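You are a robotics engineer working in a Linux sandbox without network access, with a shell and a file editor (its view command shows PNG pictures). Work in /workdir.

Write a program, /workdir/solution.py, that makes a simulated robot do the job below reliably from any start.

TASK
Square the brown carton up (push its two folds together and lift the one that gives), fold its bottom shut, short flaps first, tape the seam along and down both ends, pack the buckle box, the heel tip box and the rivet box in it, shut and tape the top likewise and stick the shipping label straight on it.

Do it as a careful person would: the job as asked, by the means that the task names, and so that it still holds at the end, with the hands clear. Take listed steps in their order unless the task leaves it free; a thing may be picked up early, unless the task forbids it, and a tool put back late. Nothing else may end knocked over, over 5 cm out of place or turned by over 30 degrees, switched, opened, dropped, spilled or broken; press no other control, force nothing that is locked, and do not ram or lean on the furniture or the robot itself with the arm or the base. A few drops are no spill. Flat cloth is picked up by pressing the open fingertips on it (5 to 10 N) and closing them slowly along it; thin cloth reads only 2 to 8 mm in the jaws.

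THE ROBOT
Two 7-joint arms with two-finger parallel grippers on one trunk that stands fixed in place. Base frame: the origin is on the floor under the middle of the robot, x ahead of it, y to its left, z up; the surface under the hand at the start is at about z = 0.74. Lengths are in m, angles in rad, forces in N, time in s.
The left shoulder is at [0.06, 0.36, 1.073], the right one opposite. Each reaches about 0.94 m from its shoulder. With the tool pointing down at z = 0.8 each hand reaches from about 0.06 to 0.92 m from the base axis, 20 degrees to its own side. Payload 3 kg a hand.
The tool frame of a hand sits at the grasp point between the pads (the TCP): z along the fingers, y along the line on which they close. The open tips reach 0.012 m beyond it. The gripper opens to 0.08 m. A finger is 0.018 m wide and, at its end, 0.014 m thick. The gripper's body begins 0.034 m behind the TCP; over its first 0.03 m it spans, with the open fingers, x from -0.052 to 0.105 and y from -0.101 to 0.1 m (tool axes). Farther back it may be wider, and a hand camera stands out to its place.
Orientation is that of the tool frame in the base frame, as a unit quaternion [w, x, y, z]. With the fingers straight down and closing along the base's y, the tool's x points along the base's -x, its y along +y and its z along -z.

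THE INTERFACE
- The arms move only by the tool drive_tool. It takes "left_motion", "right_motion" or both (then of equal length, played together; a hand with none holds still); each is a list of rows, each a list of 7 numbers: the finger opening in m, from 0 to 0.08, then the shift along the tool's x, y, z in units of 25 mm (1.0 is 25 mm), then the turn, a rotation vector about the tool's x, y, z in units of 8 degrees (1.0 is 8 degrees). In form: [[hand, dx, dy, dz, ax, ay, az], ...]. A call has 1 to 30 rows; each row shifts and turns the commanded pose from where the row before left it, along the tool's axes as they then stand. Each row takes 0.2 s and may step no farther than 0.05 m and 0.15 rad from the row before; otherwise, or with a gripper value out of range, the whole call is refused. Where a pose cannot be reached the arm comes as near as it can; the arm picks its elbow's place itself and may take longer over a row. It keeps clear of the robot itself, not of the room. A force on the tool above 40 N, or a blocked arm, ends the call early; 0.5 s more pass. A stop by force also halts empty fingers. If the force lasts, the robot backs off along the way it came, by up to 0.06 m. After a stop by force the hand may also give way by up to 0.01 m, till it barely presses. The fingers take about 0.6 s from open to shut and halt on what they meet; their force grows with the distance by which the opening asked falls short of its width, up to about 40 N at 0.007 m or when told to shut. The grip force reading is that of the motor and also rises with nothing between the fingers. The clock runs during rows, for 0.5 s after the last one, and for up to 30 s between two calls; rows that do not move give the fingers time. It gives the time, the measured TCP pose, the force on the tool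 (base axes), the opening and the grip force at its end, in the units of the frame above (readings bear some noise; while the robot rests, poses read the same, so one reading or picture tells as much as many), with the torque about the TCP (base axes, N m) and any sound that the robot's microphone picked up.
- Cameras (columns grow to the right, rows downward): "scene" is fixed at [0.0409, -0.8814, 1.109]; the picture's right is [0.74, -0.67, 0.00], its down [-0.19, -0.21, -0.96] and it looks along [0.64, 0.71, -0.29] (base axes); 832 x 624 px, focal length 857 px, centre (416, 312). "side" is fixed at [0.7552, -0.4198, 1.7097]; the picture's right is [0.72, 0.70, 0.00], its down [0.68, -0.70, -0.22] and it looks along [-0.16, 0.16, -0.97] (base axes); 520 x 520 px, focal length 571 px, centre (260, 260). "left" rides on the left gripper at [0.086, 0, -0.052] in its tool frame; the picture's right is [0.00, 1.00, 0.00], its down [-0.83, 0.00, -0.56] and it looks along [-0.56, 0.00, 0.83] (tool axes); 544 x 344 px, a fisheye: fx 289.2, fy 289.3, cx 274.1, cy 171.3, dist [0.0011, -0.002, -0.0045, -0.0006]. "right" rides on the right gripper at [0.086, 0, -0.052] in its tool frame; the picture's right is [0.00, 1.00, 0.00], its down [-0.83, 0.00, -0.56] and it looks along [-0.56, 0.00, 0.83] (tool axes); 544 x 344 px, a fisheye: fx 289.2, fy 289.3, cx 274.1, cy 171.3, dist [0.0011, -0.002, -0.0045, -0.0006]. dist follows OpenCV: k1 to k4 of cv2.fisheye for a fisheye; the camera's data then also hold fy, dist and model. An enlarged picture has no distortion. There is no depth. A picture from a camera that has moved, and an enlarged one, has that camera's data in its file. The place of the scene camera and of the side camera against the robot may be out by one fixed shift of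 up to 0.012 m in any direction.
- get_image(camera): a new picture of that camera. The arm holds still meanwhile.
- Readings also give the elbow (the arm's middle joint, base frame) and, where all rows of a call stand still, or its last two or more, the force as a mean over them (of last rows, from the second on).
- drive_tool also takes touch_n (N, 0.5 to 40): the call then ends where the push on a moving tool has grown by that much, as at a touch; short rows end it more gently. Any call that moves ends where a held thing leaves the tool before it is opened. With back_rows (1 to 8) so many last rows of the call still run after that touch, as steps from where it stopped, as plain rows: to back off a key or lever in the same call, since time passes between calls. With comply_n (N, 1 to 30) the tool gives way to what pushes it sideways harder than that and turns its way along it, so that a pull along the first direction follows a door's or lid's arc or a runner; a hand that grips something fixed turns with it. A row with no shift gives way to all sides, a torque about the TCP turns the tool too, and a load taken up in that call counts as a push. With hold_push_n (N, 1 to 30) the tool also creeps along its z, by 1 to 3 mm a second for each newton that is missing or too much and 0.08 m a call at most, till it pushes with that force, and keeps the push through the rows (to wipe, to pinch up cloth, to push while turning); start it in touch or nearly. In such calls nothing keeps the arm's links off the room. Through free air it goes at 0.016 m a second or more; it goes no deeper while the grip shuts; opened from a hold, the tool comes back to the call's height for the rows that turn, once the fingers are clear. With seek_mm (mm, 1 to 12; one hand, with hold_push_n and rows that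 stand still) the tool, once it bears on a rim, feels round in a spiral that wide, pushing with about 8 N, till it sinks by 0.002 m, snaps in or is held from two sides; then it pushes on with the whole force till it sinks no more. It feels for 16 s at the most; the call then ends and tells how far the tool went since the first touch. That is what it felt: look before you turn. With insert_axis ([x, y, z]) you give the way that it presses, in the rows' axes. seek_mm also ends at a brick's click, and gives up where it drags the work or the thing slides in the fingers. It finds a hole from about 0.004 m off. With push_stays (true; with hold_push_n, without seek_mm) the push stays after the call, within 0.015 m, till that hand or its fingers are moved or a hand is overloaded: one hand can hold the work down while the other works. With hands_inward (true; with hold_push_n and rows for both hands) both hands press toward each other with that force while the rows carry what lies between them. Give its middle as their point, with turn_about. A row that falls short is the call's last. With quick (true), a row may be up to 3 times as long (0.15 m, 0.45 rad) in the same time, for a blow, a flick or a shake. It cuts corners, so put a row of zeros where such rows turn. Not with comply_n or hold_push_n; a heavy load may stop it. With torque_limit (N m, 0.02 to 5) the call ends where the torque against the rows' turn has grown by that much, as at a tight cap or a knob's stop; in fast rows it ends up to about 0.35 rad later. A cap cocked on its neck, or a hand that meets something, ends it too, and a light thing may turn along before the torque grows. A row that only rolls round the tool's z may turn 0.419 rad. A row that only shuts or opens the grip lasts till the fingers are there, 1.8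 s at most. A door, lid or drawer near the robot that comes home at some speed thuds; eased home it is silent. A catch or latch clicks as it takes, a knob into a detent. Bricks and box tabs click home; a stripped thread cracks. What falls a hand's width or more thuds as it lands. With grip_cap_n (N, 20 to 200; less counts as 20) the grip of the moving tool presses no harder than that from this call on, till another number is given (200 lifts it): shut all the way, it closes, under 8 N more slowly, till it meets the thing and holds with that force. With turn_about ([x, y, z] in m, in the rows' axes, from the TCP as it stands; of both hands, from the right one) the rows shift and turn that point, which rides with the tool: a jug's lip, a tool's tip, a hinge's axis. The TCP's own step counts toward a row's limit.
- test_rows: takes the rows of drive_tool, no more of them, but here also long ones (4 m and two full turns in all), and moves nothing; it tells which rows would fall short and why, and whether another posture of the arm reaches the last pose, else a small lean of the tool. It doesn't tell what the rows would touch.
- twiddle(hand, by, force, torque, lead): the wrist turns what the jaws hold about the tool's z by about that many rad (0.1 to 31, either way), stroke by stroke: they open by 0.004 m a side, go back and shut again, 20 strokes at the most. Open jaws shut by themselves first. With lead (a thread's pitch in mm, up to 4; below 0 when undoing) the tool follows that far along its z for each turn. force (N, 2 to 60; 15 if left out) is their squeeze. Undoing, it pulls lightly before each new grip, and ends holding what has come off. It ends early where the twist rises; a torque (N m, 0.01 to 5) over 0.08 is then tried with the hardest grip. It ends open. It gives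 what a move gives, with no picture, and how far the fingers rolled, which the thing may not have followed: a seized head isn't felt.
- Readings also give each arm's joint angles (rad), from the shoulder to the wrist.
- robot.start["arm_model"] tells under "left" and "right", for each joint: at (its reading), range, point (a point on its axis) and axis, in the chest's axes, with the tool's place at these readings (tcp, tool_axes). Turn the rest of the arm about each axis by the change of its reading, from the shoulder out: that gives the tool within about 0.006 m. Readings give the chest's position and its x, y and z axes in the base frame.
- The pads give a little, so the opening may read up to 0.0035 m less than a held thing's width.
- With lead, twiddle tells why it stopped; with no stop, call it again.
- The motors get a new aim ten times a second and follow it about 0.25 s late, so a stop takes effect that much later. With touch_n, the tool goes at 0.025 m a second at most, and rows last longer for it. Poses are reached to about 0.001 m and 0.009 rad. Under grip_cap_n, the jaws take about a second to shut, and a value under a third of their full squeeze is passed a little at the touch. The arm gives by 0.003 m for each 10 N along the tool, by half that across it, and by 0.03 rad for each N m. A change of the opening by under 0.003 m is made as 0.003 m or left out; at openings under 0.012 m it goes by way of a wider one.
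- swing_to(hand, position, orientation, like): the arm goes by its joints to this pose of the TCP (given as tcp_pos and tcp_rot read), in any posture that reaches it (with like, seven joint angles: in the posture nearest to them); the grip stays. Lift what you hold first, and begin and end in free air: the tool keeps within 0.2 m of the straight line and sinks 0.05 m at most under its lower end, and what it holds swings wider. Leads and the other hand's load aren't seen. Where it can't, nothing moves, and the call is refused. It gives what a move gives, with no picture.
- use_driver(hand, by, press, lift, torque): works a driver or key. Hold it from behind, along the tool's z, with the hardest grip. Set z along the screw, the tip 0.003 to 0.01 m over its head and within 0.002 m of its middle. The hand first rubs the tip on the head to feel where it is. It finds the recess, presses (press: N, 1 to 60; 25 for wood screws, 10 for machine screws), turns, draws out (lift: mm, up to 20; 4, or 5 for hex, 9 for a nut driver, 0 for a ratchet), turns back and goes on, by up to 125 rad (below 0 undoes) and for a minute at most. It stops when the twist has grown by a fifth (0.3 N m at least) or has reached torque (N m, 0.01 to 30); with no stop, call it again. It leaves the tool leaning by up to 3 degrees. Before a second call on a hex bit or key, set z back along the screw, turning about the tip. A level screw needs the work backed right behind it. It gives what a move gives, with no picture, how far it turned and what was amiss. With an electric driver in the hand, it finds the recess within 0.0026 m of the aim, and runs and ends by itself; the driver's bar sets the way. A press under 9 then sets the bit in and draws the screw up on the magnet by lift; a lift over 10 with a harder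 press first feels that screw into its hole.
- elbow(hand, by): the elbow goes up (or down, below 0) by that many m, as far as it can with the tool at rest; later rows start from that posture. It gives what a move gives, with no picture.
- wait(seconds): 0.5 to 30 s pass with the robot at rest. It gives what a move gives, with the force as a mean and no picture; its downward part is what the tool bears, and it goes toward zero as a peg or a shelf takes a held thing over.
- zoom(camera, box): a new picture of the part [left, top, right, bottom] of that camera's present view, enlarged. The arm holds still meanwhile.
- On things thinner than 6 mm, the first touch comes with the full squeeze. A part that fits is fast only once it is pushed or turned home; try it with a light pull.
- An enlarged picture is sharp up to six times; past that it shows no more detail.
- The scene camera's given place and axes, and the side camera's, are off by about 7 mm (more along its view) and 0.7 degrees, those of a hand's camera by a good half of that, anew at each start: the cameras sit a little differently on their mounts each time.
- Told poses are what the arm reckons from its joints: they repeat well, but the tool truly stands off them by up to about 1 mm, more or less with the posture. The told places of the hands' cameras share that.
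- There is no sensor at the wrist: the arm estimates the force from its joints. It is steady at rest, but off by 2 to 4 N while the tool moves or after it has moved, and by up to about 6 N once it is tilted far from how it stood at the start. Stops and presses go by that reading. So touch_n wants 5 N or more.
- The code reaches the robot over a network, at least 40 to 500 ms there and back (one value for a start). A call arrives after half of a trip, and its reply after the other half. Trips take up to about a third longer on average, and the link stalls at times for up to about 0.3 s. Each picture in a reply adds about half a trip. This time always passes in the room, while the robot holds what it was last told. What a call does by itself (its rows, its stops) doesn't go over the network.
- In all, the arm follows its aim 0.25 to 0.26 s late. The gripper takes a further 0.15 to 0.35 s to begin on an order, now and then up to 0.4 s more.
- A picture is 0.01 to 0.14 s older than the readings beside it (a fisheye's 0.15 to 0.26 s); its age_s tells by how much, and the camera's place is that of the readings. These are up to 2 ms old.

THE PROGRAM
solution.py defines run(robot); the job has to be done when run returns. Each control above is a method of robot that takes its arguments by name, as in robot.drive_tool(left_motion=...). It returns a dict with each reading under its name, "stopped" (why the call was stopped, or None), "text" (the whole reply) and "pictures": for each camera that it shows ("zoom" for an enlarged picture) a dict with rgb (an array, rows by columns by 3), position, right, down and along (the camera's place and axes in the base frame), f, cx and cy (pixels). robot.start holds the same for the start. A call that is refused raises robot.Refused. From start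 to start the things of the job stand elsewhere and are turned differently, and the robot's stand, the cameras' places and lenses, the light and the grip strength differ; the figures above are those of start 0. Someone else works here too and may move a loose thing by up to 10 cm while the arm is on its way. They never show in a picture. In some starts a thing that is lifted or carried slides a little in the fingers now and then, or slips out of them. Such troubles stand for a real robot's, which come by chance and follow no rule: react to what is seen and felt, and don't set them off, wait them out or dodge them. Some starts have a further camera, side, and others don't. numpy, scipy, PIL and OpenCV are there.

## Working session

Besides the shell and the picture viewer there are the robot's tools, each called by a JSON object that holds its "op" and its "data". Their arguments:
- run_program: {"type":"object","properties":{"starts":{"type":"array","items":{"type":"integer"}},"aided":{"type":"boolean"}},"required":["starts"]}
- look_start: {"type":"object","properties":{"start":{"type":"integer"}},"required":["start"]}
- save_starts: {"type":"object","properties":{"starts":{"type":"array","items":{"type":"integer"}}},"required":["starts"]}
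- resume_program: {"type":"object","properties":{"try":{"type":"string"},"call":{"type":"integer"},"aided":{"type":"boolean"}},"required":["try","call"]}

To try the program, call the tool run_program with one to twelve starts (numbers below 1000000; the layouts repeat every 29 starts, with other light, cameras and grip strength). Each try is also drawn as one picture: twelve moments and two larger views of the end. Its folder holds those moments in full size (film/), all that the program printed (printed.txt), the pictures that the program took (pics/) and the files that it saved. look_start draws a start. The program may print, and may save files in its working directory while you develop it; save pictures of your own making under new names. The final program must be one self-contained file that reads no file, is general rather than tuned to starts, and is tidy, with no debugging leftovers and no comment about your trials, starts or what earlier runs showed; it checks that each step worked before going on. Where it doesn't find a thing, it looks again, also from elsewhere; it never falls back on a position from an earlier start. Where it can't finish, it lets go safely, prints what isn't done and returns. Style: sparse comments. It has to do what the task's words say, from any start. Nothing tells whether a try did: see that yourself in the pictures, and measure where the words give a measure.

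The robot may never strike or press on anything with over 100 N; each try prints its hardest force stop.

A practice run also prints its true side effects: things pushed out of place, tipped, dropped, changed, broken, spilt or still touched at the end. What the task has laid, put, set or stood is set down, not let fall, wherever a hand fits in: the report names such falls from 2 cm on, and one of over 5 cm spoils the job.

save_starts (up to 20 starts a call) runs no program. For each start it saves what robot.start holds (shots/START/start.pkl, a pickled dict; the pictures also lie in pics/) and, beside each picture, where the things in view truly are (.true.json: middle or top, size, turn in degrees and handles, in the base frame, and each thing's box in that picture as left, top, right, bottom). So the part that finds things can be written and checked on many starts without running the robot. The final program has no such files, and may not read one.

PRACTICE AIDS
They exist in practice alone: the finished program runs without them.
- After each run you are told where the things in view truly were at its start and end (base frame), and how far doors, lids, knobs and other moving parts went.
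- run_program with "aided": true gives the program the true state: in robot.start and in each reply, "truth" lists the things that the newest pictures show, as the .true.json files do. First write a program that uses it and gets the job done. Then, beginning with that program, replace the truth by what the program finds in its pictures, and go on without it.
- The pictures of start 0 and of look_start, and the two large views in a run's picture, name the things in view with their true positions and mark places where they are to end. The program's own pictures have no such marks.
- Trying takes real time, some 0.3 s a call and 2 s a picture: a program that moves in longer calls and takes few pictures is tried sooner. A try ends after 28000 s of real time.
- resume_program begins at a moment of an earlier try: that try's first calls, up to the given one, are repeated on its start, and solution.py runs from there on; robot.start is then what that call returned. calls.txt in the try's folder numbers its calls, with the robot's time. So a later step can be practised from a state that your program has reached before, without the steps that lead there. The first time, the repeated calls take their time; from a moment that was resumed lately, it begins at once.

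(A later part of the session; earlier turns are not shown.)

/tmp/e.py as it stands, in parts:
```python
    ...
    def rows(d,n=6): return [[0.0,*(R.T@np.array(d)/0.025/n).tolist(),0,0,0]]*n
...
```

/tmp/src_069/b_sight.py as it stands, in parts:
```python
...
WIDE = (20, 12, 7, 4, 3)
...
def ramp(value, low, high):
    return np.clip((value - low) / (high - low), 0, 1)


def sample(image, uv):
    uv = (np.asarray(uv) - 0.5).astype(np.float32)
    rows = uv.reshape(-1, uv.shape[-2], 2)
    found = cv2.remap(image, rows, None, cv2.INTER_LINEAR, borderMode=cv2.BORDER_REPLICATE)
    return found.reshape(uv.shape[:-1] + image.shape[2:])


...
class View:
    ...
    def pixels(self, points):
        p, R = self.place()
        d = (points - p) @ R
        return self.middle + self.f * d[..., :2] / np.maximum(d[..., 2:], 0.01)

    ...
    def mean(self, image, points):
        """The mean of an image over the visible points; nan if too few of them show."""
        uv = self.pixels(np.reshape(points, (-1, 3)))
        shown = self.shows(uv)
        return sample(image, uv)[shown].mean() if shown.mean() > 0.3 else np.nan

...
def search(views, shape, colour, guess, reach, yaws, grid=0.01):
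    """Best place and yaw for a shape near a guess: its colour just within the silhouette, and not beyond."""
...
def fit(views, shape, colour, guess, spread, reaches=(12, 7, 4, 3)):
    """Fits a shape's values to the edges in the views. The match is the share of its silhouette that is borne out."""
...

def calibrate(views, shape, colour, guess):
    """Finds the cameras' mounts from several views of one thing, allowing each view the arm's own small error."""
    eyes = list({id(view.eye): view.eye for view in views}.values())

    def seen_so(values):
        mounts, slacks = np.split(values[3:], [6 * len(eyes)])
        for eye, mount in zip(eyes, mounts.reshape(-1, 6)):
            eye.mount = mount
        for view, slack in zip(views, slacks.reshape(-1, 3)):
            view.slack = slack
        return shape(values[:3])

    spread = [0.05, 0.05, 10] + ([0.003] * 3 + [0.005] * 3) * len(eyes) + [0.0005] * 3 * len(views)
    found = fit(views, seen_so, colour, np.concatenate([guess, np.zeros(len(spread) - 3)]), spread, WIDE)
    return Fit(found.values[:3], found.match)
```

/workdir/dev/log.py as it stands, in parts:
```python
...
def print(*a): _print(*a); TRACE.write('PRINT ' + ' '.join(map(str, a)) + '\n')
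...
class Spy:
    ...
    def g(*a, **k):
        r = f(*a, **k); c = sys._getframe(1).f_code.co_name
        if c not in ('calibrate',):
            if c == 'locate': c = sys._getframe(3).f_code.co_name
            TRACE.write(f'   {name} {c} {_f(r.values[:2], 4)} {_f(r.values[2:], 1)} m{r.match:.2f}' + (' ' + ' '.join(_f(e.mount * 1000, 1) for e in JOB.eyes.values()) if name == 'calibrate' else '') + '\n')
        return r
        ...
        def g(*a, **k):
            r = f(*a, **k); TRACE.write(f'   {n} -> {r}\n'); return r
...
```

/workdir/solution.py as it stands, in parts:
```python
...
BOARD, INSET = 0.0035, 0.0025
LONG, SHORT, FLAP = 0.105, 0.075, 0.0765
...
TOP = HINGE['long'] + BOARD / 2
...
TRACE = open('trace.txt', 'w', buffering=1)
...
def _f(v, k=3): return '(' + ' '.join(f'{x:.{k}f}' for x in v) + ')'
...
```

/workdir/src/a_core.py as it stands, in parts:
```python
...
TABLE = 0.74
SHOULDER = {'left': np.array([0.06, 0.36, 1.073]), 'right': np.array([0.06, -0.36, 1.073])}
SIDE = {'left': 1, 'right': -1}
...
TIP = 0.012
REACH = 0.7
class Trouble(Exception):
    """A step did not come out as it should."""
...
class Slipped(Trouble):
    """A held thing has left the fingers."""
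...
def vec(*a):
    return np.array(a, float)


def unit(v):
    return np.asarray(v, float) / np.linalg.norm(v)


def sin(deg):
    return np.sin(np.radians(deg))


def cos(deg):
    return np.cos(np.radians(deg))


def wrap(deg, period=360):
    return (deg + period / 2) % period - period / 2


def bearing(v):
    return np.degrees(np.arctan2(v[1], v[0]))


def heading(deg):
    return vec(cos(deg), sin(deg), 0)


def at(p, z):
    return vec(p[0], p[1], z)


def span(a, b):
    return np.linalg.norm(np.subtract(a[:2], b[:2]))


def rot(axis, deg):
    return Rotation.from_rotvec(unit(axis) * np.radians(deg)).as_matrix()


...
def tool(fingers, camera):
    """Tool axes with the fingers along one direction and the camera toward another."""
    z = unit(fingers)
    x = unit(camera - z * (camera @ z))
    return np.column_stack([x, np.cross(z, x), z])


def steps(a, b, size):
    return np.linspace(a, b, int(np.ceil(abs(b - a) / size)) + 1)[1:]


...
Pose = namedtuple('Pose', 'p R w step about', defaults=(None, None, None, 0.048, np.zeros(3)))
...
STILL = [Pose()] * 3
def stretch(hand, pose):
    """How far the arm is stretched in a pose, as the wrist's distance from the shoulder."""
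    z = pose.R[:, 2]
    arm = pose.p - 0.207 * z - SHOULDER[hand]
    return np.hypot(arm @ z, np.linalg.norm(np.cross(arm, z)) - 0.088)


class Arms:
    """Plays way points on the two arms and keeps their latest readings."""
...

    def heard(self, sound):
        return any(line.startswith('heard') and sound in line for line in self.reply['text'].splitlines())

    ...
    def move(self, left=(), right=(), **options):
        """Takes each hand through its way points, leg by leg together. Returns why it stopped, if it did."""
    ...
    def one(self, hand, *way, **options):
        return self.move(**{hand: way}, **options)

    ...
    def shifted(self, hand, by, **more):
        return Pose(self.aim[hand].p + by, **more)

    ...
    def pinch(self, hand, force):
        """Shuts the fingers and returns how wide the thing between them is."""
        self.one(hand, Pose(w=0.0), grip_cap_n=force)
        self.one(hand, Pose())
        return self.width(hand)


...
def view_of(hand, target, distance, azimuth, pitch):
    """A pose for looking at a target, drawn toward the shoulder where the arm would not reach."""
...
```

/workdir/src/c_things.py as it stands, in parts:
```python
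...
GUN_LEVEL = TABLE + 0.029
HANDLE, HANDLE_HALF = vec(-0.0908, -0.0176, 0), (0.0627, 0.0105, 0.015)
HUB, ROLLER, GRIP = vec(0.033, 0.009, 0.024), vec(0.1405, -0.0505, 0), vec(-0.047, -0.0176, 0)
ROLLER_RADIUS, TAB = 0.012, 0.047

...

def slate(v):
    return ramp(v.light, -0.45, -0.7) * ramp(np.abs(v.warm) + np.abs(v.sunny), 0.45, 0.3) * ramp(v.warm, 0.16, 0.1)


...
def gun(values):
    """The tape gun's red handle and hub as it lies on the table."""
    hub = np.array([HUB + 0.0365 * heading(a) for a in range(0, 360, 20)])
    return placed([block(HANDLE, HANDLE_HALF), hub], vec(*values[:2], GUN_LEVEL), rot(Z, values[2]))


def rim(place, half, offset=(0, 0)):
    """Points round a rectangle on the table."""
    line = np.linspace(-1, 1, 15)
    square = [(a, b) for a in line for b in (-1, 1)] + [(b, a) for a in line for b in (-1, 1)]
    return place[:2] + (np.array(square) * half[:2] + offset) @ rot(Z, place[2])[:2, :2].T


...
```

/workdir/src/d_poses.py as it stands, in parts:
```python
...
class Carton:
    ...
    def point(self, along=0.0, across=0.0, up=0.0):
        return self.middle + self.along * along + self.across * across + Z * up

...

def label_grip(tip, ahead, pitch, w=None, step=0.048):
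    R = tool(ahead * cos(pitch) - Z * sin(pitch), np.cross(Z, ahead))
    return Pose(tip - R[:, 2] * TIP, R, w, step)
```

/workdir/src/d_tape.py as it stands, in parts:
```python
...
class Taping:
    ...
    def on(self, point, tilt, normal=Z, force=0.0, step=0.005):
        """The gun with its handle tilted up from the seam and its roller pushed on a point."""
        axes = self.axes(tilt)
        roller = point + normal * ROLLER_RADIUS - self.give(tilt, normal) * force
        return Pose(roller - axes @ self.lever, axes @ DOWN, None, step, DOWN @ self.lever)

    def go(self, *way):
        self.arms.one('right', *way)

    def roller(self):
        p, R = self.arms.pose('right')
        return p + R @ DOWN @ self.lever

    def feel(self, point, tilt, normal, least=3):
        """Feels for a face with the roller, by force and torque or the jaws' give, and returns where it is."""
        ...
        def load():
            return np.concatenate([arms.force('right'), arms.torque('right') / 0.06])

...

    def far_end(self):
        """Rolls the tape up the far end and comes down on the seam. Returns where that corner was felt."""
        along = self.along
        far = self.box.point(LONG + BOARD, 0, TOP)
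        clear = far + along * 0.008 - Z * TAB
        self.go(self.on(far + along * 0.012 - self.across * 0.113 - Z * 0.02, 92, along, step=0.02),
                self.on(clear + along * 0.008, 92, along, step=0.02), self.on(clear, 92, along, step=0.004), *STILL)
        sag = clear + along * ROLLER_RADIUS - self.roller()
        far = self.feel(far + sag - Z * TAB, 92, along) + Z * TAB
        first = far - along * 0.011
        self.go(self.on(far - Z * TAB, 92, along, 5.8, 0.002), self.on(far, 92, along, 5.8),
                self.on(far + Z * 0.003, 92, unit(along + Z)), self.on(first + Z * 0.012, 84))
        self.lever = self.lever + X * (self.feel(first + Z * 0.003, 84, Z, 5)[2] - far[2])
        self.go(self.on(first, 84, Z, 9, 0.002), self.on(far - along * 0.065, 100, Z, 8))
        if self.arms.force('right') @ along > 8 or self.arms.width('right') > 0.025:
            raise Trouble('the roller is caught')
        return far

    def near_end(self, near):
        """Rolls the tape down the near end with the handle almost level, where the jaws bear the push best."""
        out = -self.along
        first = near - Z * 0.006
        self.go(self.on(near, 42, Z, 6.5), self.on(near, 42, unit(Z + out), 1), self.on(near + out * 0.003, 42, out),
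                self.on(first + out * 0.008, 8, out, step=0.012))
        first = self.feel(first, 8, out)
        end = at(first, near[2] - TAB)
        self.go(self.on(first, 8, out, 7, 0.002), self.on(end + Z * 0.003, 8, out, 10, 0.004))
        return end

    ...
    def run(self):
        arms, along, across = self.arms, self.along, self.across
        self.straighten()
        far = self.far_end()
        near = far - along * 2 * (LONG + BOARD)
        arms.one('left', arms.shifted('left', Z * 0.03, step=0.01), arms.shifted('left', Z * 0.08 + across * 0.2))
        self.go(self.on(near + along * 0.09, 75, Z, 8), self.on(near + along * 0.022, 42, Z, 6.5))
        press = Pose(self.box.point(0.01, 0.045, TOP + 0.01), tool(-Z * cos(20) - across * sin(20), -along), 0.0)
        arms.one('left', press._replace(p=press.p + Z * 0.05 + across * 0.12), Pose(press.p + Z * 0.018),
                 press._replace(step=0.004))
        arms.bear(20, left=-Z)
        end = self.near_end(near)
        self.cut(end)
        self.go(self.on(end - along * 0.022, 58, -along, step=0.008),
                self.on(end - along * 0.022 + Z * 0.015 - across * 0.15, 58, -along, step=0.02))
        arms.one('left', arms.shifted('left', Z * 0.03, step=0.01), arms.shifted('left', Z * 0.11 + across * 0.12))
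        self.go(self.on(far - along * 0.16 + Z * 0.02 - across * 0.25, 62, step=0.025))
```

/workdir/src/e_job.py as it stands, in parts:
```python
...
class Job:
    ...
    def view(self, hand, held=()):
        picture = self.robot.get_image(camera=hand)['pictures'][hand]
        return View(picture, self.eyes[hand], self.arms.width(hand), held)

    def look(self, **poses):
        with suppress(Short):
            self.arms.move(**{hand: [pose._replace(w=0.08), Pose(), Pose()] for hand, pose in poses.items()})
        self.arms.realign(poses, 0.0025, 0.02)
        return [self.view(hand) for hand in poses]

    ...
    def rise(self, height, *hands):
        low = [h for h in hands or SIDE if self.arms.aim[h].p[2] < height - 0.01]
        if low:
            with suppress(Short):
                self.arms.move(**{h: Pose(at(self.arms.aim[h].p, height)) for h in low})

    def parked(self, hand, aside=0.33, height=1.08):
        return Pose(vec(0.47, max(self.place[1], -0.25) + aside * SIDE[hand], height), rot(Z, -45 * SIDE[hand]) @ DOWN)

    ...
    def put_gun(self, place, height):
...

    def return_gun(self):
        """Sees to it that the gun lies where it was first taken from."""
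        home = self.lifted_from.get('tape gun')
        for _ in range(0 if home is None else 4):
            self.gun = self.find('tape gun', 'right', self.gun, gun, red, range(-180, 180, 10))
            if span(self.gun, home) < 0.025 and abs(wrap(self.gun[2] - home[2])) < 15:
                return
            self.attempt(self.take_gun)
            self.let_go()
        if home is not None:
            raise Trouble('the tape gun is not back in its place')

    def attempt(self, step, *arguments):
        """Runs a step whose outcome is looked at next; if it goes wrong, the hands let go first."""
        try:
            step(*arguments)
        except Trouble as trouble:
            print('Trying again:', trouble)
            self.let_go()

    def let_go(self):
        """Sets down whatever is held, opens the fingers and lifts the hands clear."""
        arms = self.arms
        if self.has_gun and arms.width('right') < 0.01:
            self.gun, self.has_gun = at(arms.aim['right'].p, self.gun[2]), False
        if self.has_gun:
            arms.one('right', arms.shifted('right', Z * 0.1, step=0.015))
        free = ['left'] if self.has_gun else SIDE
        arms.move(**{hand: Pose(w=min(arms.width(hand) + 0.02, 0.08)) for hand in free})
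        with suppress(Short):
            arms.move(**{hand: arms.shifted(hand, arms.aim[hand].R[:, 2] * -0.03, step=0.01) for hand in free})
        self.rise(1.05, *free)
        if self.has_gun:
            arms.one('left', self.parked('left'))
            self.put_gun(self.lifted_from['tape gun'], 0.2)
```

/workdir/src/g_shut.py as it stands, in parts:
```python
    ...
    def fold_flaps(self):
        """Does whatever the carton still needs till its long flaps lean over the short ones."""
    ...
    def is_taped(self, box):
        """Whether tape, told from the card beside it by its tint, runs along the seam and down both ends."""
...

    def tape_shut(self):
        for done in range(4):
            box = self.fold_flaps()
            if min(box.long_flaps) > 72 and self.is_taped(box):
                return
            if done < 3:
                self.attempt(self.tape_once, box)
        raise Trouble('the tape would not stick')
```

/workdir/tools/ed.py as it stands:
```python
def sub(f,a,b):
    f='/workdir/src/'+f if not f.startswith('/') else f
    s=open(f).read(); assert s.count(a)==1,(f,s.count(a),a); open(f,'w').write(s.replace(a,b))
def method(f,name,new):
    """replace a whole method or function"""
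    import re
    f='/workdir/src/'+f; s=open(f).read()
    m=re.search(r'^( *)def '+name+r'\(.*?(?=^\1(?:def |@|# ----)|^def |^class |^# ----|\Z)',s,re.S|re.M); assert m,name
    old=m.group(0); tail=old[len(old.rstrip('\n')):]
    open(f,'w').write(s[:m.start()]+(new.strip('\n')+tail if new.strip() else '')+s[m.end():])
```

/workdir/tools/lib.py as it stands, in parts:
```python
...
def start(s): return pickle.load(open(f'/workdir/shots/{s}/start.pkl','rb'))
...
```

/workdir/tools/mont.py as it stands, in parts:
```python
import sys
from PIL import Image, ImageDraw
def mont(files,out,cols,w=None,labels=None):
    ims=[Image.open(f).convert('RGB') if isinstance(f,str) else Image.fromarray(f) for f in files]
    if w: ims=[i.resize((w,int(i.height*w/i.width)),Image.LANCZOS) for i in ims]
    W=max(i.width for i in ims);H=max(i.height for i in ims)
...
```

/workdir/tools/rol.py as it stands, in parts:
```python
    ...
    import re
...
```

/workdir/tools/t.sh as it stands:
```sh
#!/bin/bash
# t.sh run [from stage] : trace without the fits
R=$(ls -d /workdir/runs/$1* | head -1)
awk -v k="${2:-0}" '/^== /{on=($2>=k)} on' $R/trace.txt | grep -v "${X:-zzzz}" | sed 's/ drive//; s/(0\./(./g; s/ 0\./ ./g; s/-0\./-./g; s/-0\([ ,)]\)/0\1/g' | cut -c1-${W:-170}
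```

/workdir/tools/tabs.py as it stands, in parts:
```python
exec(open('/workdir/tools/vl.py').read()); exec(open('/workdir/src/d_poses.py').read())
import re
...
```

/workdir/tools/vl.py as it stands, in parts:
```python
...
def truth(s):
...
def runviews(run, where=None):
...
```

{"op": "resume_program", "data": {"try": "071_start12", "call": 115, "aided": true}}

```text
start 12: the program ran to its end; ended at 269 s after 22 calls; force stops 0; side effects: ct carton back bottom is still touched; ct carton front bottom is still touched; ct gun is still touched; picture: runs/072_start12/film.png
truly, at the start (base frame, m): brown carton middle [0.556, -0.243, 0.742], turned -87.0 degrees; buckle box middle [0.54, 0.187, 0.766], turned 23.0 degrees; brown carton inside top [0.514, -0.245, 0.818], turned -87.0 degrees; heel tip box middle [0.575, 0.106, 0.767], turned 23.0 degrees; rivet box middle [0.608, 0.029, 0.764], turned 23.0 degrees; shipping label middle [0.748, 0.014, 0.815], turned -91.0 degrees; brown carton back bottom flap middle [0.478, -0.397, 0.751], turned to 0.0 degrees (shut 90.0, open 0.0); brown carton front bottom flap middle [0.47, -0.247, 0.742], turned to 0.0 degrees (shut 90.0, open 0.0); brown carton left bottom flap middle [0.472, -0.217, 0.748], turned to 0.0 degrees (shut 90.0, open 0.0); brown carton back wall middle [0.564, -0.392, 0.751], turned to 178.0 degrees (shut 90.0, open 0.0); brown carton left wall middle [0.555, -0.212, 0.748], turned to 2.0 degrees (shut 90.0, open 0.0); order board middle [0.564, 0.105, 0.744], turned -67.0 degrees; brown carton right bottom flap middle [0.483, -0.427, 0.744], turned to -0.0 degrees (shut 90.0, open 0.0); brown carton right wall middle [0.566, -0.423, 0.744], turned to 2.0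 degrees (shut 90.0, open 0.0); label feeder middle [0.786, 0.013, 0.777], turned -91.0 degrees; brown carton back top flap middle [0.65, -0.388, 0.751], turned to 0.0 degrees (shut 90.0, open 0.0)
truly, at the end (base frame, m): brown carton middle [0.599, -0.258, 0.864], turned 12.0 degrees; buckle box middle [0.54, 0.187, 0.766], turned 23.0 degrees; brown carton inside top [0.583, -0.183, 0.906], turned 12.0 degrees; heel tip box middle [0.575, 0.106, 0.767], turned 23.0 degrees; rivet box middle [0.608, 0.029, 0.764], turned 23.0 degrees; shipping label middle [0.748, 0.014, 0.815], turned -91.0 degrees; brown carton left bottom flap middle [0.516, -0.198, 0.908], turned to 90.0 degrees (shut 90.0, open 0.0); brown carton back bottom flap middle [0.575, -0.145, 0.912], turned to 90.3 degrees (shut 90.0, open 0.0); red tape gun middle [0.741, -0.147, 1.058], turned -19.0 degrees; brown carton front bottom flap middle [0.591, -0.221, 0.912], turned to 90.3 degrees (shut 90.0, open 0.0); brown carton left wall middle [0.479, -0.206, 0.864], turned to 89.7 degrees (shut 90.0, open 0.0); brown carton back wall middle [0.567, -0.108, 0.864], turned to 90.3 degrees (shut 90.0, open 0.0); brown carton right bottom flap middle [0.65, -0.169, 0.908], turned to 90.0 degrees (shut 90.0, open 0.0); brown carton left top flap middle [0.479, -0.206, 0.782], turned to 0.0 degrees (shut 90.0, open 0.0); brown carton back top flap middle [0.567, -0.108, 0.778], turned to 0.2 degrees (shut 90.0, open 0.0); brown carton front top flap middle [0.599, -0.257, 0.778], turned to 1.5 degrees (shut 90.0, open 0.0)
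truly, parts that move: brown carton back bottom flap turns from 90 (shut) to 0 (open) degrees: 0 at the start, -2 to 90.3 on the way, 90.3 at the end; brown carton front bottom flap turns from 90 (shut) to 0 (open) degrees: 0 at the start, -0.6 to 90.3 on the way, 90.3 at the end; brown carton left bottom flap turns from 90 (shut) to 0 (open) degrees: 0 at the start, 0 to 107.5 on the way, 90 at the end; brown carton back wall turns from 90 (shut) to 0 (open) degrees: 178 at the start, 45.2 to 178 on the way, 90.3 at the end; brown carton left wall turns from 90 (shut) to 0 (open) degrees: 2 at the start, 2 to 134.8 on the way, 89.7 at the end; brown carton right bottom flap turns from 90 (shut) to 0 (open) degrees: -0 at the start, -0 to 114 on the way, 90 at the end; brown carton right wall turns from 90 (shut) to 0 (open) degrees: 2 at the start, 2 to 134.8 on the way, 89.7 at the end; brown carton back top flap turns from 90 (shut) to 0 (open) degrees: 0 at the start, 0 to 0.9 on the way, 0.2 at the end
```

```bash
cd /workdir && X='fit ' W=200 tools/t.sh 072_start12 4 | sed 's/L(.*) w3[0-9.]* R/R/; s/ C(.*T:[^ ]*//' | cut -c1-150 | tail -20; python3 tools/rol.py 'tape_shut' 072_start12 | head -16
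```

```text
120 242s feel:776 R(.740 -.145 1.053) F(1 3 -4) w22.0 T-.07 G22
121 243s feel:776 R(.738 -.145 1.053) F(0 2 -4) w22.0 T0.10 G22
122 245s feel:776 R(.737 -.147 1.053) F(1 2 -4) w22.0 T-.01 G22
123 246s feel:776 R(.736 -.146 1.054) F(4 2 -6) w22.0 T-.30 G22
124 247s feel:776 R(.735 -.147 1.053) F(5 2 -4) w22.0 T-.40 G22
125 249s feel:776 R(.733 -.147 1.054) F(6 2 -4) w22.0 T-.45 G22
126 250s tape_shut:1690 R(.730 -.147 1.055) F(6 2 -4) w22.2 T-.36 G22
127 252s tape_shut:1690 R(.728 -.148 1.055) F(5 2 -6) w22.4 T-.38 G22 SOUND heard: rip
128 253s tape_shut:1690 R(.726 -.148 1.056) F(5 2 -6) w22.7 T-.54 G22
129 255s tape_shut:1690 R(.724 -.149 1.056) F(5 1 -4) w22.9 T-.64 G22
130 256s tape_shut:1690 R(.721 -.149 1.057) F(5 2 -5) w23.1 T-.59 G22
131 258s tape_shut:1690 R(.718 -.150 1.057) F(6 3 -5) w23.5 T-.63 G22
132 260s tape_shut:1690 R(.714 -.151 1.058) F(6 2 -5) w24.0 T-.68 G22
133 261s tape_shut:1690 R(.709 -.152 1.059) F(4 2 -6) w24.4 T-.59 G22
134 263s tape_shut:1692 R(.722 -.149 1.067) F(2 1 -7) w23.3 T-.04 G22
135 265s tape_shut:1692 R(.723 -.149 1.079) F(2 2 -5) w23.3 T-.52 G23
136 267s tape_shut:1692 R(.722 -.149 1.091) F(3 0 -6) w23.3 T-.56 G22 SOUND heard: rip
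137 269s tape_shut:1692 R(.722 -.150 1.103) F(3 2 -4) w23.1 T-.34 G22
== 5 turn_over after call 137
== end after call 137
-- 072_start12
118 tape_shut:1685 roller(130.3,3.9,7.4) w22.0 gun(43.4,17.3,1.6)
126 tape_shut:1690 roller(116.4,4.6,4.0) w22.2 gun(42.9,18.4,1.2)
127 tape_shut:1690 roller(114.5,4.7,4.0) w22.4 gun(42.9,19.1,2.1)
128 tape_shut:1690 roller(112.2,4.8,4.9) w22.7 gun(42.8,19.4,1.8)
129 tape_shut:1690 roller(109.8,4.6,5.2) w22.9 gun(43.2,19.8,2.0)
130 tape_shut:1690 roller(107.6,4.9,5.6) w23.1 gun(42.6,20.1,1.8)
131 tape_shut:1690 roller(103.8,4.5,5.9) w23.5 gun(42.9,20.9,0.8)
132 tape_shut:1690 roller(100.2,4.7,6.5) w24.0 gun(42.5,22.4,1.6)
133 tape_shut:1690 roller(95.0,4.7,7.5) w24.4 gun(42.5,23.8,1.4)
134 tape_shut:1692 roller(105.5,4.6,16.8) w23.3 gun(43.9,20.8,1.7)
135 tape_shut:1692 roller(106.3,4.4,28.6) w23.3 gun(43.8,20.3,1.6)
136 tape_shut:1692 roller(106.2,4.7,40.1) w23.3 gun(44.5,21.2,1.0)
137 tape_shut:1692 roller(105.2,4.5,52.1) w23.1 gun(44.2,20.2,1.3)
```

```bash
cd /workdir && cat > /tmp/a.py <<'E'
exec(open('/workdir/tools/vl.py').read())
V=[(e,v) for e,v in runviews('069_start21') if 136<=e['n']<=146 and e['hand']=='right']
for e,v in V: print(e['n'],e['where'],{k:x for k,x in e['truth'].get('red tape gun',{}).items() if k in('centre','yaw','tilt','size')})
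ims=[v.rgb.clip(0,255).astype(np.uint8)[60:460,150:650] for e,v in V][:4]
V2=[(e,v) for e,v in runviews('071_start12') if e['n'] in (170,189,190)]
for e,v in V2: print(e['n'],e['where'],{k:x for k,x in e['truth'].get('red tape gun',{}).items() if k in('centre','yaw','tilt','size')})
ims+=[V2[0][1].rgb.clip(0,255).astype(np.uint8)[60:460,150:650]]
ims+=[np.array(Image.open('runs/070_start21/film.png').convert('RGB').resize((500,400)))]
mont(ims,'v/a.png',3)
E
python3 /tmp/a.py; python3 - <<'E'
import pickle
r=pickle.load(open('/workdir/runs/070_start21/things.pkl','rb'))
for x in r[-3:]: print(x[0], x[2].get('red tape gun'))
import glob,json
for f in glob.glob('/workdir/shots/0/pics/*.true.json'):
    for t in json.load(open(f))['things']:
        if 'gun' in t['name'] or 'sheet' in t['name']: print(t)
E
```

```text
140 find:815 {}
142 find:815 {}
144 find:815 {}
146 find:815 {}
170 pick:960 {'centre': [0.596, -0.63, 0.769], 'size': [0.307, 0.125, 0.058], 'yaw': -15.0, 'tilt': 0}
189 is_taped:1413 {}
190 is_taped:1413 {}
133 ([0.691, -0.513, 1.089], -42.0, 59)
134 ([0.71, -0.494, 1.105], -45.0, 73)
135 None
```

View /workdir/v/a.png

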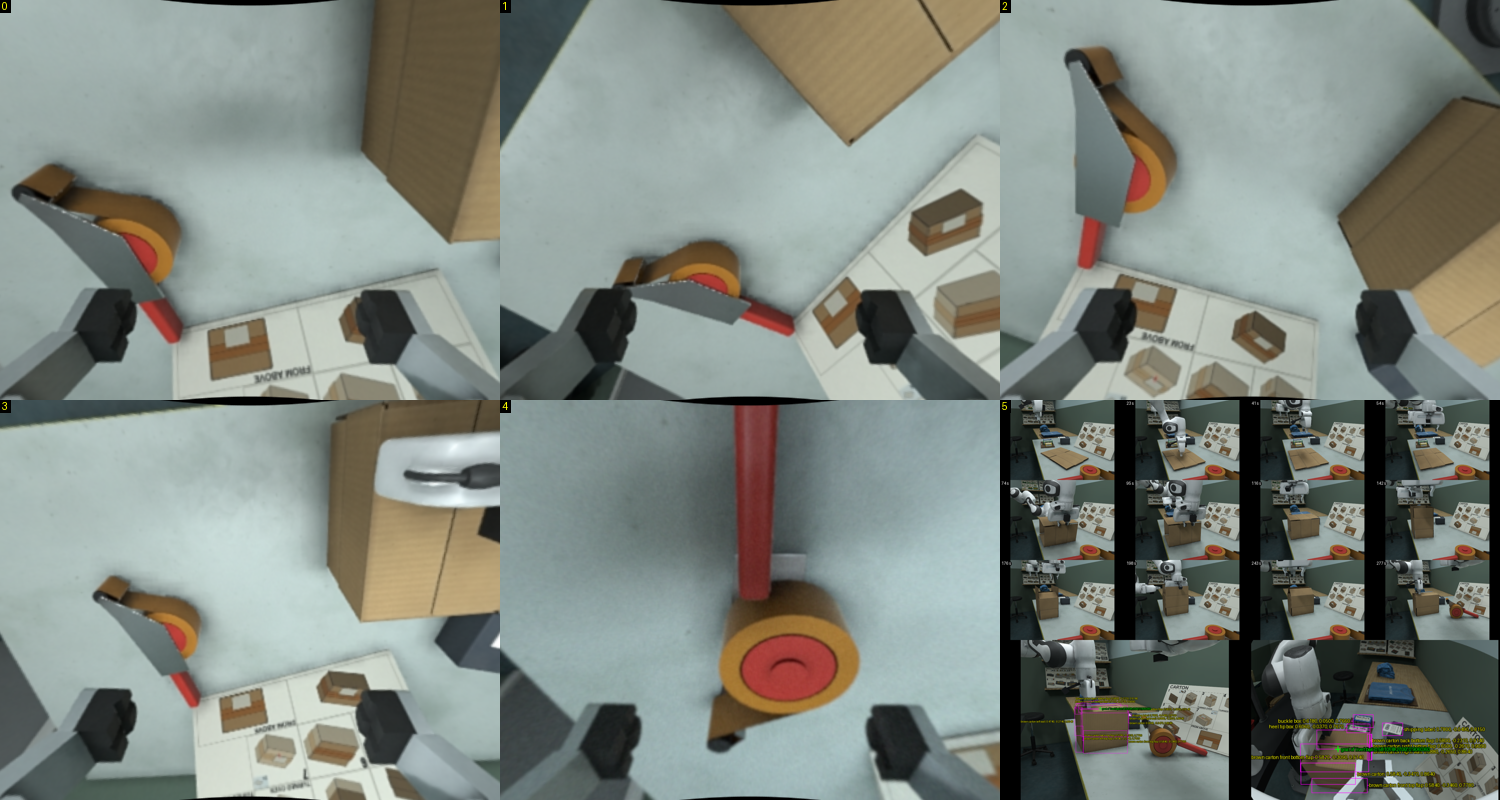

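```bash
cd /workdir && cat > /tmp/a.py <<'E'
exec(open('/workdir/tools/vl.py').read())
for s in range(29):
    T=truth(s); g=T.get('red tape gun'); b=T.get('order board'); f=T.get('label feeder')
    print(s, g and (g['centre'][:2],g['yaw']), b and b['centre'][:2], f and f['centre'][:2], [k for k in T if not any(w in k for w in ('carton','box','gun','board','label'))])
E
python3 /tmp/a.py; for r in 071_start1 071_start10 071_start11 071_start12 071_start14 071_start24; do python3 -c "
import pickle;k,n,s,a=pickle.load(open('/workdir/runs/$r/state_04.pkl','rb'));print('$r',round(s['edge'],3),s['place'].round(3),s['gun'].round(3))"; done; ls runs | grep -E "start(4|8|13|21)$" | tr '\n' ' '
```

```text
0 None [0.521, 0.038] None []
1 None [0.5, 0.058] [0.716, 0.032] []
2 None [0.531, 0.006] [0.768, -0.055] []
3 None [0.546, 0.052] None []
4 None [0.454, 0.137] [0.671, 0.056] []
5 None [0.577, 0.209] [0.765, 0.108] []
6 None [0.549, 0.142] [0.781, 0.02] []
7 None [0.53, 0.284] None []
8 None [0.473, 0.016] [0.684, -0.058] []
9 None [0.64, 0.192] None []
10 None [0.509, 0.059] [0.72, -0.01] []
11 None [0.619, 0.126] None []
12 None [0.564, 0.105] [0.786, 0.013] []
13 ([0.549, -0.607], 4.0) [0.471, 0.016] None []
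14 None [0.573, 0.196] None []
15 None None None []
16 None [0.523, 0.187] None []
17 None [0.614, 0.169] [0.811, 0.081] []
18 None [0.508, 0.121] [0.726, 0.056] []
19 None [0.627, 0.143] None []
20 None [0.538, 0.07] None []
21 None [0.597, -0.033] [0.816, -0.06] []
22 None [0.618, 0.063] [0.847, 0.059] []
23 ([0.559, -0.651], 14.0) [0.5, -0.016] [0.723, -0.01] []
24 None [0.616, 0.104] None []
25 ([0.602, -0.536], -18.0) [0.535, 0.11] [0.763, 0.085] []
26 None [0.591, 0.027] None []
27 None [0.606, 0.028] [0.82, 0.016] []
28 None [0.549, 0.156] None []
071_start1 0.345 [ 0.578 -0.174 11.845] [ 0.531 -0.618 -1.466]
071_start10 0.343 [ 0.584 -0.203  9.802] [ 0.57  -0.651  0.734]
071_start11 0.44 [ 0.581 -0.172 12.089] [ 0.652 -0.643 17.66 ]
071_start12 0.395 [ 0.582 -0.177 11.556] [  0.597  -0.623 -14.795]
071_start14 0.445 [ 0.582 -0.171 11.594] [ 0.673 -0.615 21.252]
071_start24 0.446 [ 0.582 -0.201  9.55 ] [ 0.649 -0.666 -8.655]
045_start13 045_start21 045_start4 045_start8 046_start21 057_start13 057_start21 057_start4 058_start13 058_start21 058_start4 060_start21 069_start21 069_start8 070_start21 
```

```bash
cd /workdir && cat > /tmp/a.py <<'E'
import pickle,glob,re
H={}
for d in sorted(glob.glob('/workdir/runs/0[4-7]*')):
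    try:
        k,n,s,a=pickle.load(open(d+'/state_01.pkl','rb')); H[int(re.search(r'start(\d+)',d).group(1))%29]=(round(s['edge'],3),s['place'].round(2).tolist(),s['gun'].round(2).tolist())
    except Exception as e: pass
for k in sorted(H): print(k,H[k])
E
python3 /tmp/a.py; cat tools/ed.py
```

```text
0 (np.float64(0.342), [0.54, -0.36, -97.8], [0.58, -0.68, -3.11])
1 (np.float64(0.345), [0.52, -0.3, -99.82], [0.53, -0.58, -1.47])
2 (np.float64(0.39), [0.57, -0.41, -130.51], [0.59, -0.7, 7.89])
3 (np.float64(0.394), [0.59, -0.3, -105.39], [0.57, -0.61, 4.64])
4 (np.float64(0.296), [0.51, -0.27, -84.76], [0.52, -0.51, -10.55])
5 (np.float64(0.392), [0.55, -0.24, -97.05], [0.6, -0.51, 12.19])
6 (np.float64(0.392), [0.61, -0.31, -72.55], [0.62, -0.68, -14.52])
7 (np.float64(0.344), [0.56, -0.12, -70.16], [0.53, -0.5, -3.75])
8 (np.float64(0.296), [0.53, -0.4, -97.53], [0.5, -0.66, -23.86])
9 (np.float64(0.494), [0.68, -0.21, -85.94], [0.71, -0.5, 22.15])
10 (np.float64(0.343), [0.55, -0.33, -89.85], [0.57, -0.63, 0.73])
11 (np.float64(0.44), [0.64, -0.3, -111.52], [0.65, -0.64, 17.66])
12 (np.float64(0.395), [0.56, -0.31, -87.1], [0.6, -0.62, -14.8])
13 (np.float64(0.344), [0.55, -0.36, -83.24], [0.55, -0.6, 4.63])
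14 (np.float64(0.445), [0.64, -0.23, -70.48], [0.67, -0.62, 21.25])
15 (np.float64(0.346), [0.56, -0.24, -16.59], [0.52, -0.55, 10.22])
16 (np.float64(0.342), [0.61, -0.19, -79.14], [0.55, -0.45, -4.27])
21 (np.float64(0.444), [0.65, -0.41, -71.3], [0.65, -0.73, -6.07])
24 (np.float64(0.446), [0.69, -0.36, -55.76], [0.65, -0.67, -8.66])
def sub(f,a,b):
    f='/workdir/src/'+f if not f.startswith('/') else f
    s=open(f).read(); assert s.count(a)==1,(f,s.count(a),a); open(f,'w').write(s.replace(a,b))
def method(f,name,new):
    """replace a whole method or function"""
    import re
    f='/workdir/src/'+f; s=open(f).read()
    m=re.search(r'^( *)def '+name+r'\(.*?(?=^\1(?:def |@|# ----)|^def |^class |^# ----|\Z)',s,re.S|re.M); assert m,name
    old=m.group(0); tail=old[len(old.rstrip('\n')):]
    open(f,'w').write(s[:m.start()]+(new.strip('\n')+tail if new.strip() else '')+s[m.end():])
```

```bash
cd /workdir && python3 - <<'E'
exec(open('tools/ed.py').read())
sub('b_sight.py','''def calibrate(''','''def cloud(views, colour, near):
    """The points of space round a place that have a colour in all views but one."""
    points = at(near, TABLE) + np.moveaxis(np.mgrid[-0.3:0.3:0.005, -0.3:0.3:0.005, 0.003:0.25:0.005], 0, -1)
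    votes = sum(sample((colour(view) * view.seen).astype(np.float32), view.pixels(points)) > 0.5 for view in views)
    return points[votes >= len(views) - 1]


def calibrate(''')
sub('c_things.py','''def slate(v):''','''def amber(v):
    return ramp(v.warm, 0.22, 0.36) * ramp(v.sunny, 0.4, 0.55)


def slate(v):''')
sub('c_things.py','''def rim(place''','''def handle_in(reds, ambers):
    """The free end of the gun's handle among red points, and the direction from there to the amber roll."""
    def main_axis(points):
        return np.linalg.svd(points - points.mean(0), full_matrices=False)[2][0]

    def seen_from(tip):
        bar = reds[np.linalg.norm(reds - tip, axis=1) < 0.085]
        middle, nose = bar.mean(0), main_axis(bar)
        nose *= np.sign(nose @ (middle - tip))
        end = middle + nose * np.percentile((bar - middle) @ nose, 2)
        return np.sum(np.linalg.norm(ambers - end - nose * (HUB[0] - BUTT[0]), axis=1) < 0.07), end, nose

    order = np.argsort(reds @ main_axis(reds))
    return max((seen_from(reds[order[k]]) for k in (3, -4)), key=lambda found: found[0])[1:]


def rim(place''')
sub('c_things.py','''ROLLER_RADIUS, TAB''','''BUTT = HANDLE - HANDLE_HALF[0] * X
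ROLLER_RADIUS, TAB''')
sub('d_poses.py','''def label_grip(''','''def handle_grip(point, nose):
    """Square to a handle that may slope, the camera over its free end, leaning toward the shoulder where reach asks it."""
    outward = unit(at(point - SHOULDER['right'], 0))
    for lean in np.arange(0, 0.6, 0.1):
        pose = Pose(at(point, max(point[2] + 0.015 * lean, TABLE + TIP + 0.003)),
                    tool(nose * nose[2] - Z + outward * lean, -nose), 0.07)
        if stretch('right', pose) < REACH + 0.01:
            break
    return pose


def label_grip(''')
method('e_job.py','return_gun','''
    def find_handle(self):
        """The free end of the gun's handle and the direction to its nose, however the gun lies."""
        self.rise(1.08)
        self.arms.one('left', self.parked('left', 0.55))
        for near in (self.gun, self.lifted_from['tape gun'], self.place + 0.2 * X, self.place + 0.2 * Y):
            for _ in range(3):
                near = at(near, TABLE + 0.03)
                ahead = bearing(near - SHOULDER['right']) / 2
                self.views = [self.look(right=view_of('right', near, 0.44, ahead + azimuth, pitch))[0]
                              for azimuth, pitch in ((-55, 58), (-15, 78), (15, 55), (55, 68))]
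                reds = cloud(self.views, red, near)
                if len(reds) < 100:
                    break
                if span(reds.mean(0), near) < 0.12:
                    return handle_in(reds, cloud(self.views, amber, near))
                near = reds.mean(0)
        raise Trouble('the tape gun was not found')

    def grip_handle(self, point, nose):
        """Grips the handle so lightly that the gun can swing down. Returns whether the gun stood on edge."""
        arms, grip = self.arms, handle_grip(point, nose)
        arms.one('right', *(grip._replace(p=grip.p - grip.R[:, 2] * back) for back in (0.18, 0.04)))
        arms.one('right', grip._replace(step=0.005), touch_n=12)
        width = arms.pinch('right', 20)
        if not 0.015 < width < 0.04:
            raise Trouble('the handle was missed')
        return width > 0.026

    def fetch_gun(self, end, nose):
        """Carries the gun to its place. One that stood on edge is set down so that it tips onto a side."""
        arms, home = self.arms, self.lifted_from['tape gun']
        on_edge = self.grip_handle(end + nose * 0.065, nose)
        high = 0.94 if end[1] + 0.12 < self.place[1] > end[1] + 0.3 * nose[1] + 0.12 else 1.1
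        ahead = heading(home[2])
        down = Pose(at(home, GUN_LEVEL + 0.026 * on_edge) + rot(Z, home[2]) @ (BUTT + 0.065 * X),
                    rot(ahead, 40 * on_edge) @ tool(-Z, -ahead), step=0.008)
        arms.one('right', Pose(at(arms.aim['right'].p, high) + at(nose, 0) * 0.05, step=0.02),
                 Pose(at(down.p, high), down.R, step=0.025, about=-0.08 * X), Pose(at(down.p, 0.92), step=0.02))
        arms.one('right', down, touch_n=14)
        arms.one('right', Pose(w=0.08), *STILL)

    def flip_gun(self, end, nose):
        """Lets a gun that lies hub down hang from its handle's end, and lays it over its nose onto the other side."""
        arms = self.arms
        if self.grip_handle(end + nose * 0.022, nose):
            arms.one('right', Pose(w=0.07))
            return self.fetch_gun(end, nose)
        middle, ahead = at(end + nose * 0.15, GUN_LEVEL), heading(bearing(nose) + 70)

        def over_nose(angle):
            pitch = max(angle - 35, 0)
            return Pose(middle + ahead * 0.13 + 0.288 * (Z * sin(angle) - ahead * cos(angle)),
                        tool(ahead * sin(pitch) - Z * cos(pitch), ahead), step=0.015)

        arms.one('right', Pose(at(middle, 1.06), step=0.015), Pose(R=tool(-Z, ahead)), over_nose(80)._replace(p=None),
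                 *map(over_nose, steps(84, 0, 8)))
        arms.one('right', Pose(w=0.06))

    def return_gun(self):
        """Sees to it that the gun lies hub up where it was first taken from, also after a fall."""
        home = self.lifted_from.get('tape gun')
        for _ in range(0 if home is None else 10):
            end, nose = self.find_handle()
            self.gun = at(end - rot(Z, bearing(nose)) @ BUTT, bearing(nose))
            found = fit(self.views, gun, red, self.gun, (0.02, 0.02, 10), WIDE)
            hub_up = found.match > 0.6
            place = found.values if hub_up else self.gun
            off = max(span(place, home) / 0.025, abs(wrap(place[2] - home[2])) / 15)
            if hub_up and off < 1:
                self.gun = place
                return
            self.attempt(self.flip_gun if off < 3 and not hub_up else self.fetch_gun, end, nose)
            self.rise(0.98, 'right')
        if home is not None:
            raise Trouble('the tape gun is not back in its place')
''')
E
grep -n "def put_gun" -A12 src/e_job.py | head -20
```

```text
135:    def put_gun(self, place, height):
136-        arms = self.arms
137-        grip = gun_grip(place)._replace(w=None)
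138-        arms.one('right', grip._replace(p=grip.p + Z * height, step=0.03), Pose(grip.p + Z * 0.02, step=0.025))
139-        arms.one('right', grip._replace(step=0.004), touch_n=12)
140-        arms.one('right', Pose(w=0.06))
141-        self.gun, self.has_gun = place, False
142-        self.rise(0.98, 'right')
143-
144-
145-    def find_handle(self):
146-        """The free end of the gun's handle and the direction to its nose, however the gun lies."""
147-        self.rise(1.08)
```

```bash
cd /workdir && python3 - <<'E'
exec(open('tools/ed.py').read())
method('e_job.py','flip_gun','''
    def flip_gun(self, end, nose):
        """Lets a gun that lies hub down hang from its handle's end, and lays it over its nose onto the other side."""
        arms = self.arms
        if self.grip_handle(end + nose * 0.022, nose):
            arms.one('right', Pose(w=0.07))
            return self.fetch_gun(end, nose)
        middle, ahead = at(end + nose * 0.15, TABLE), heading(bearing(nose) + 70)
        way = ((0.04, 0.3), (-0.08, 0.27), (-0.14, 0.243), (-0.187, 0.2), (-0.187, 0.06), (-0.187, 0.031))
        arms.one('right', Pose(middle + Z * 0.32, step=0.015), Pose(R=tool(-Z, ahead)), Pose(R=tool(ahead - Z, ahead)),
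                 *(Pose(middle + ahead * forth + Z * up, step=0.012) for forth, up in way))
        arms.one('right', Pose(w=0.06))
''')
sub('e_job.py','''        self.rise(0.98, 'right')


''','''        self.rise(0.98, 'right')

''')
method('e_job.py','attempt','''
    def attempt(self, step, *arguments):
        """Runs a step whose outcome is looked at next; if it goes wrong, the hands let go first. Tells if it ran through."""
        try:
            step(*arguments)
        except Trouble as trouble:
            print('Trying again:', trouble)
            self.let_go()
            return False
        return True
''')
method('e_job.py','let_go','''
    def let_go(self):
        """Puts the gun back if it is held, opens the fingers and lifts the hands clear."""
        arms = self.arms
        if self.has_gun and arms.width('right') > 0.01:
            self.release('left')
            with suppress(Trouble):
                arms.one('right', arms.shifted('right', Z * 0.1, step=0.015))
                self.put_gun(self.lifted_from['tape gun'], 0.2)
        if self.has_gun:
            self.gun, self.has_gun = at(arms.aim['right'].p, self.gun[2]), False
        self.release(*SIDE)

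    def release(self, *hands):
        arms = self.arms
        arms.move(**{hand: Pose(w=min(arms.width(hand) + 0.02, 0.08)) for hand in hands})
        with suppress(Short):
            arms.move(**{hand: arms.shifted(hand, arms.aim[hand].R[:, 2] * -0.03, step=0.01) for hand in hands})
        self.rise(1.05, *hands)
''')
E
sed -n '/def let_go/,$p' src/e_job.py
```

```text
    def let_go(self):
        """Puts the gun back if it is held, opens the fingers and lifts the hands clear."""
        arms = self.arms
        if self.has_gun and arms.width('right') > 0.01:
            self.release('left')
            with suppress(Trouble):
                arms.one('right', arms.shifted('right', Z * 0.1, step=0.015))
                self.put_gun(self.lifted_from['tape gun'], 0.2)
        if self.has_gun:
            self.gun, self.has_gun = at(arms.aim['right'].p, self.gun[2]), False
        self.release(*SIDE)

    def release(self, *hands):
        arms = self.arms
        arms.move(**{hand: Pose(w=min(arms.width(hand) + 0.02, 0.08)) for hand in hands})
        with suppress(Short):
            arms.move(**{hand: arms.shifted(hand, arms.aim[hand].R[:, 2] * -0.03, step=0.01) for hand in hands})
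        self.rise(1.05, *hands)
```

```bash
cd /workdir && python3 - <<'E'
exec(open('tools/ed.py').read())
method('e_job.py','let_go','''
    def let_go(self):
        """Puts the gun back, sets down whatever else is held, opens the fingers and lifts the hands clear."""
        arms = self.arms
        if self.has_gun and arms.holds('right'):
            with suppress(Trouble):
                arms.one('right', arms.shifted('right', Z * 0.1, step=0.015))
                self.release('left')
                arms.one('left', self.parked('left'))
                self.put_gun(self.lifted_from['tape gun'], 0.2)
        if self.has_gun:
            self.gun, self.has_gun = at(arms.aim['right'].p, self.gun[2]), False
        for hand in filter(arms.holds, SIDE):
            with suppress(Trouble):
                arms.one(hand, Pose(at(arms.aim[hand].p, TABLE + 0.025), step=0.005), touch_n=7)
        self.release(*SIDE)
''')
sub('a_core.py','''    def heard(self''','''    def holds(self, hand):
        return self.aim[hand].w == 0 and self.width(hand) > 0.0015

    def heard(self''')
method('g_shut.py','tape_shut','''
    def tape_shut(self):
        for done in range(7):
            box = self.fold_flaps()
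            if min(box.long_flaps) > 72 and self.is_taped(box):
                return
            if done < 6 and not self.attempt(self.tape_once, box):
                self.return_gun()
        raise Trouble('the tape would not stick')
''')
method('d_tape.py','far_end','''
    def far_end(self):
        """Rolls the tape up the far end, till it is heard to come off the roll. Returns where that corner was felt."""
        along = self.along
        far = self.box.point(LONG + BOARD, 0, TOP)
        clear = far + along * 0.008 - Z * TAB
        self.go(self.on(far + along * 0.012 - self.across * 0.113 - Z * 0.02, 92, along, step=0.02),
                self.on(clear + along * 0.008, 92, along, step=0.02), self.on(clear, 92, along, step=0.004), *STILL)
        sag = clear + along * ROLLER_RADIUS - self.roller()
        far = self.feel(far + sag - Z * TAB, 92, along) + Z * TAB
        weak_jaws = self.arms.reply['right_grasp_force'] < 30
        for force in vec(5.8, 8, 10) + 3 * weak_jaws:
            self.go(self.on(far - Z * TAB, 92, along, force, 0.002), Pose(), self.on(far, 92, along, force),
                    self.on(far + Z * 0.003, 92, unit(along + Z)))
            if self.arms.heard('rip'):
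                return far
            self.go(self.on(far + along * 0.004, 92, along), self.on(far + along * 0.004 - Z * TAB, 92, along))
        raise Trouble('the tape did not take on the far end')

    def onto_seam(self, far):
        """Comes down behind the far corner, where the long flaps begin, and starts along the seam."""
        first = far - self.along * 0.011
        self.go(self.on(first + Z * 0.012, 84))
        self.lever = self.lever + X * (self.feel(first + Z * 0.003, 84, Z, 5)[2] - far[2])
        self.go(self.on(first, 84, Z, 9, 0.002), self.on(far - self.along * 0.065, 100, Z, 8))
        if self.arms.force('right') @ self.along > 8 or self.arms.width('right') > 0.025:
            raise Trouble('the roller is caught')
''')
sub('d_tape.py','''        far = self.far_end()
''','''        far = self.far_end()
        self.onto_seam(far)
''')
E
cat > dev/e73.py <<'E'

DROP = [None]
_play = Arms.play
def play(self, rows, options):
    if DROP[0] is not None and JOB.has_gun and 'right' in rows:
        n = len(rows['right']) - 1
        if DROP[0] <= n:
            k = DROP[0]; DROP[0] = None
            _play(self, {'right': rows['right'][:k + 1]}, {})
            try: self.one('right', Pose(w=0.08), Pose(), Pose())
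            except Trouble: pass
            self.one('right', Pose(w=0.0), Pose())
            print('DROPPED at', self.aim['right'].p)
            raise Slipped('test drop')
        DROP[0] -= n
    return _play(self, rows, options)
Arms.play = play
_hi = handle_in
def handle_in(reds, ambers):
    e, n = _hi(reds, ambers); g = JOB.robot.truth.get('red tape gun')
    TRACE.write(f'   handle {_f(e)} yaw {bearing(n):.0f} pitch {np.degrees(np.arcsin(n[2])):.0f} n {len(reds)} {len(ambers)} truth {g and (g["centre"], g["yaw"], g["tilt"])}\n')
    return e, n
def tape_shut(self):
    for k in DROPS:
        box = self.fold_flaps()
        DROP[0] = k
        if not self.attempt(self.tape_once, box): self.return_gun()
        print('RECOVERED', k)
Job.tape_shut = tape_shut
E
./build.sh 4 071_start24 4 && cat dev/e73.py >> solution.py; echo "DROPS = [24, 34, 18, 54]" >> solution.py
```

```text
resume 071_start24 call 108
```

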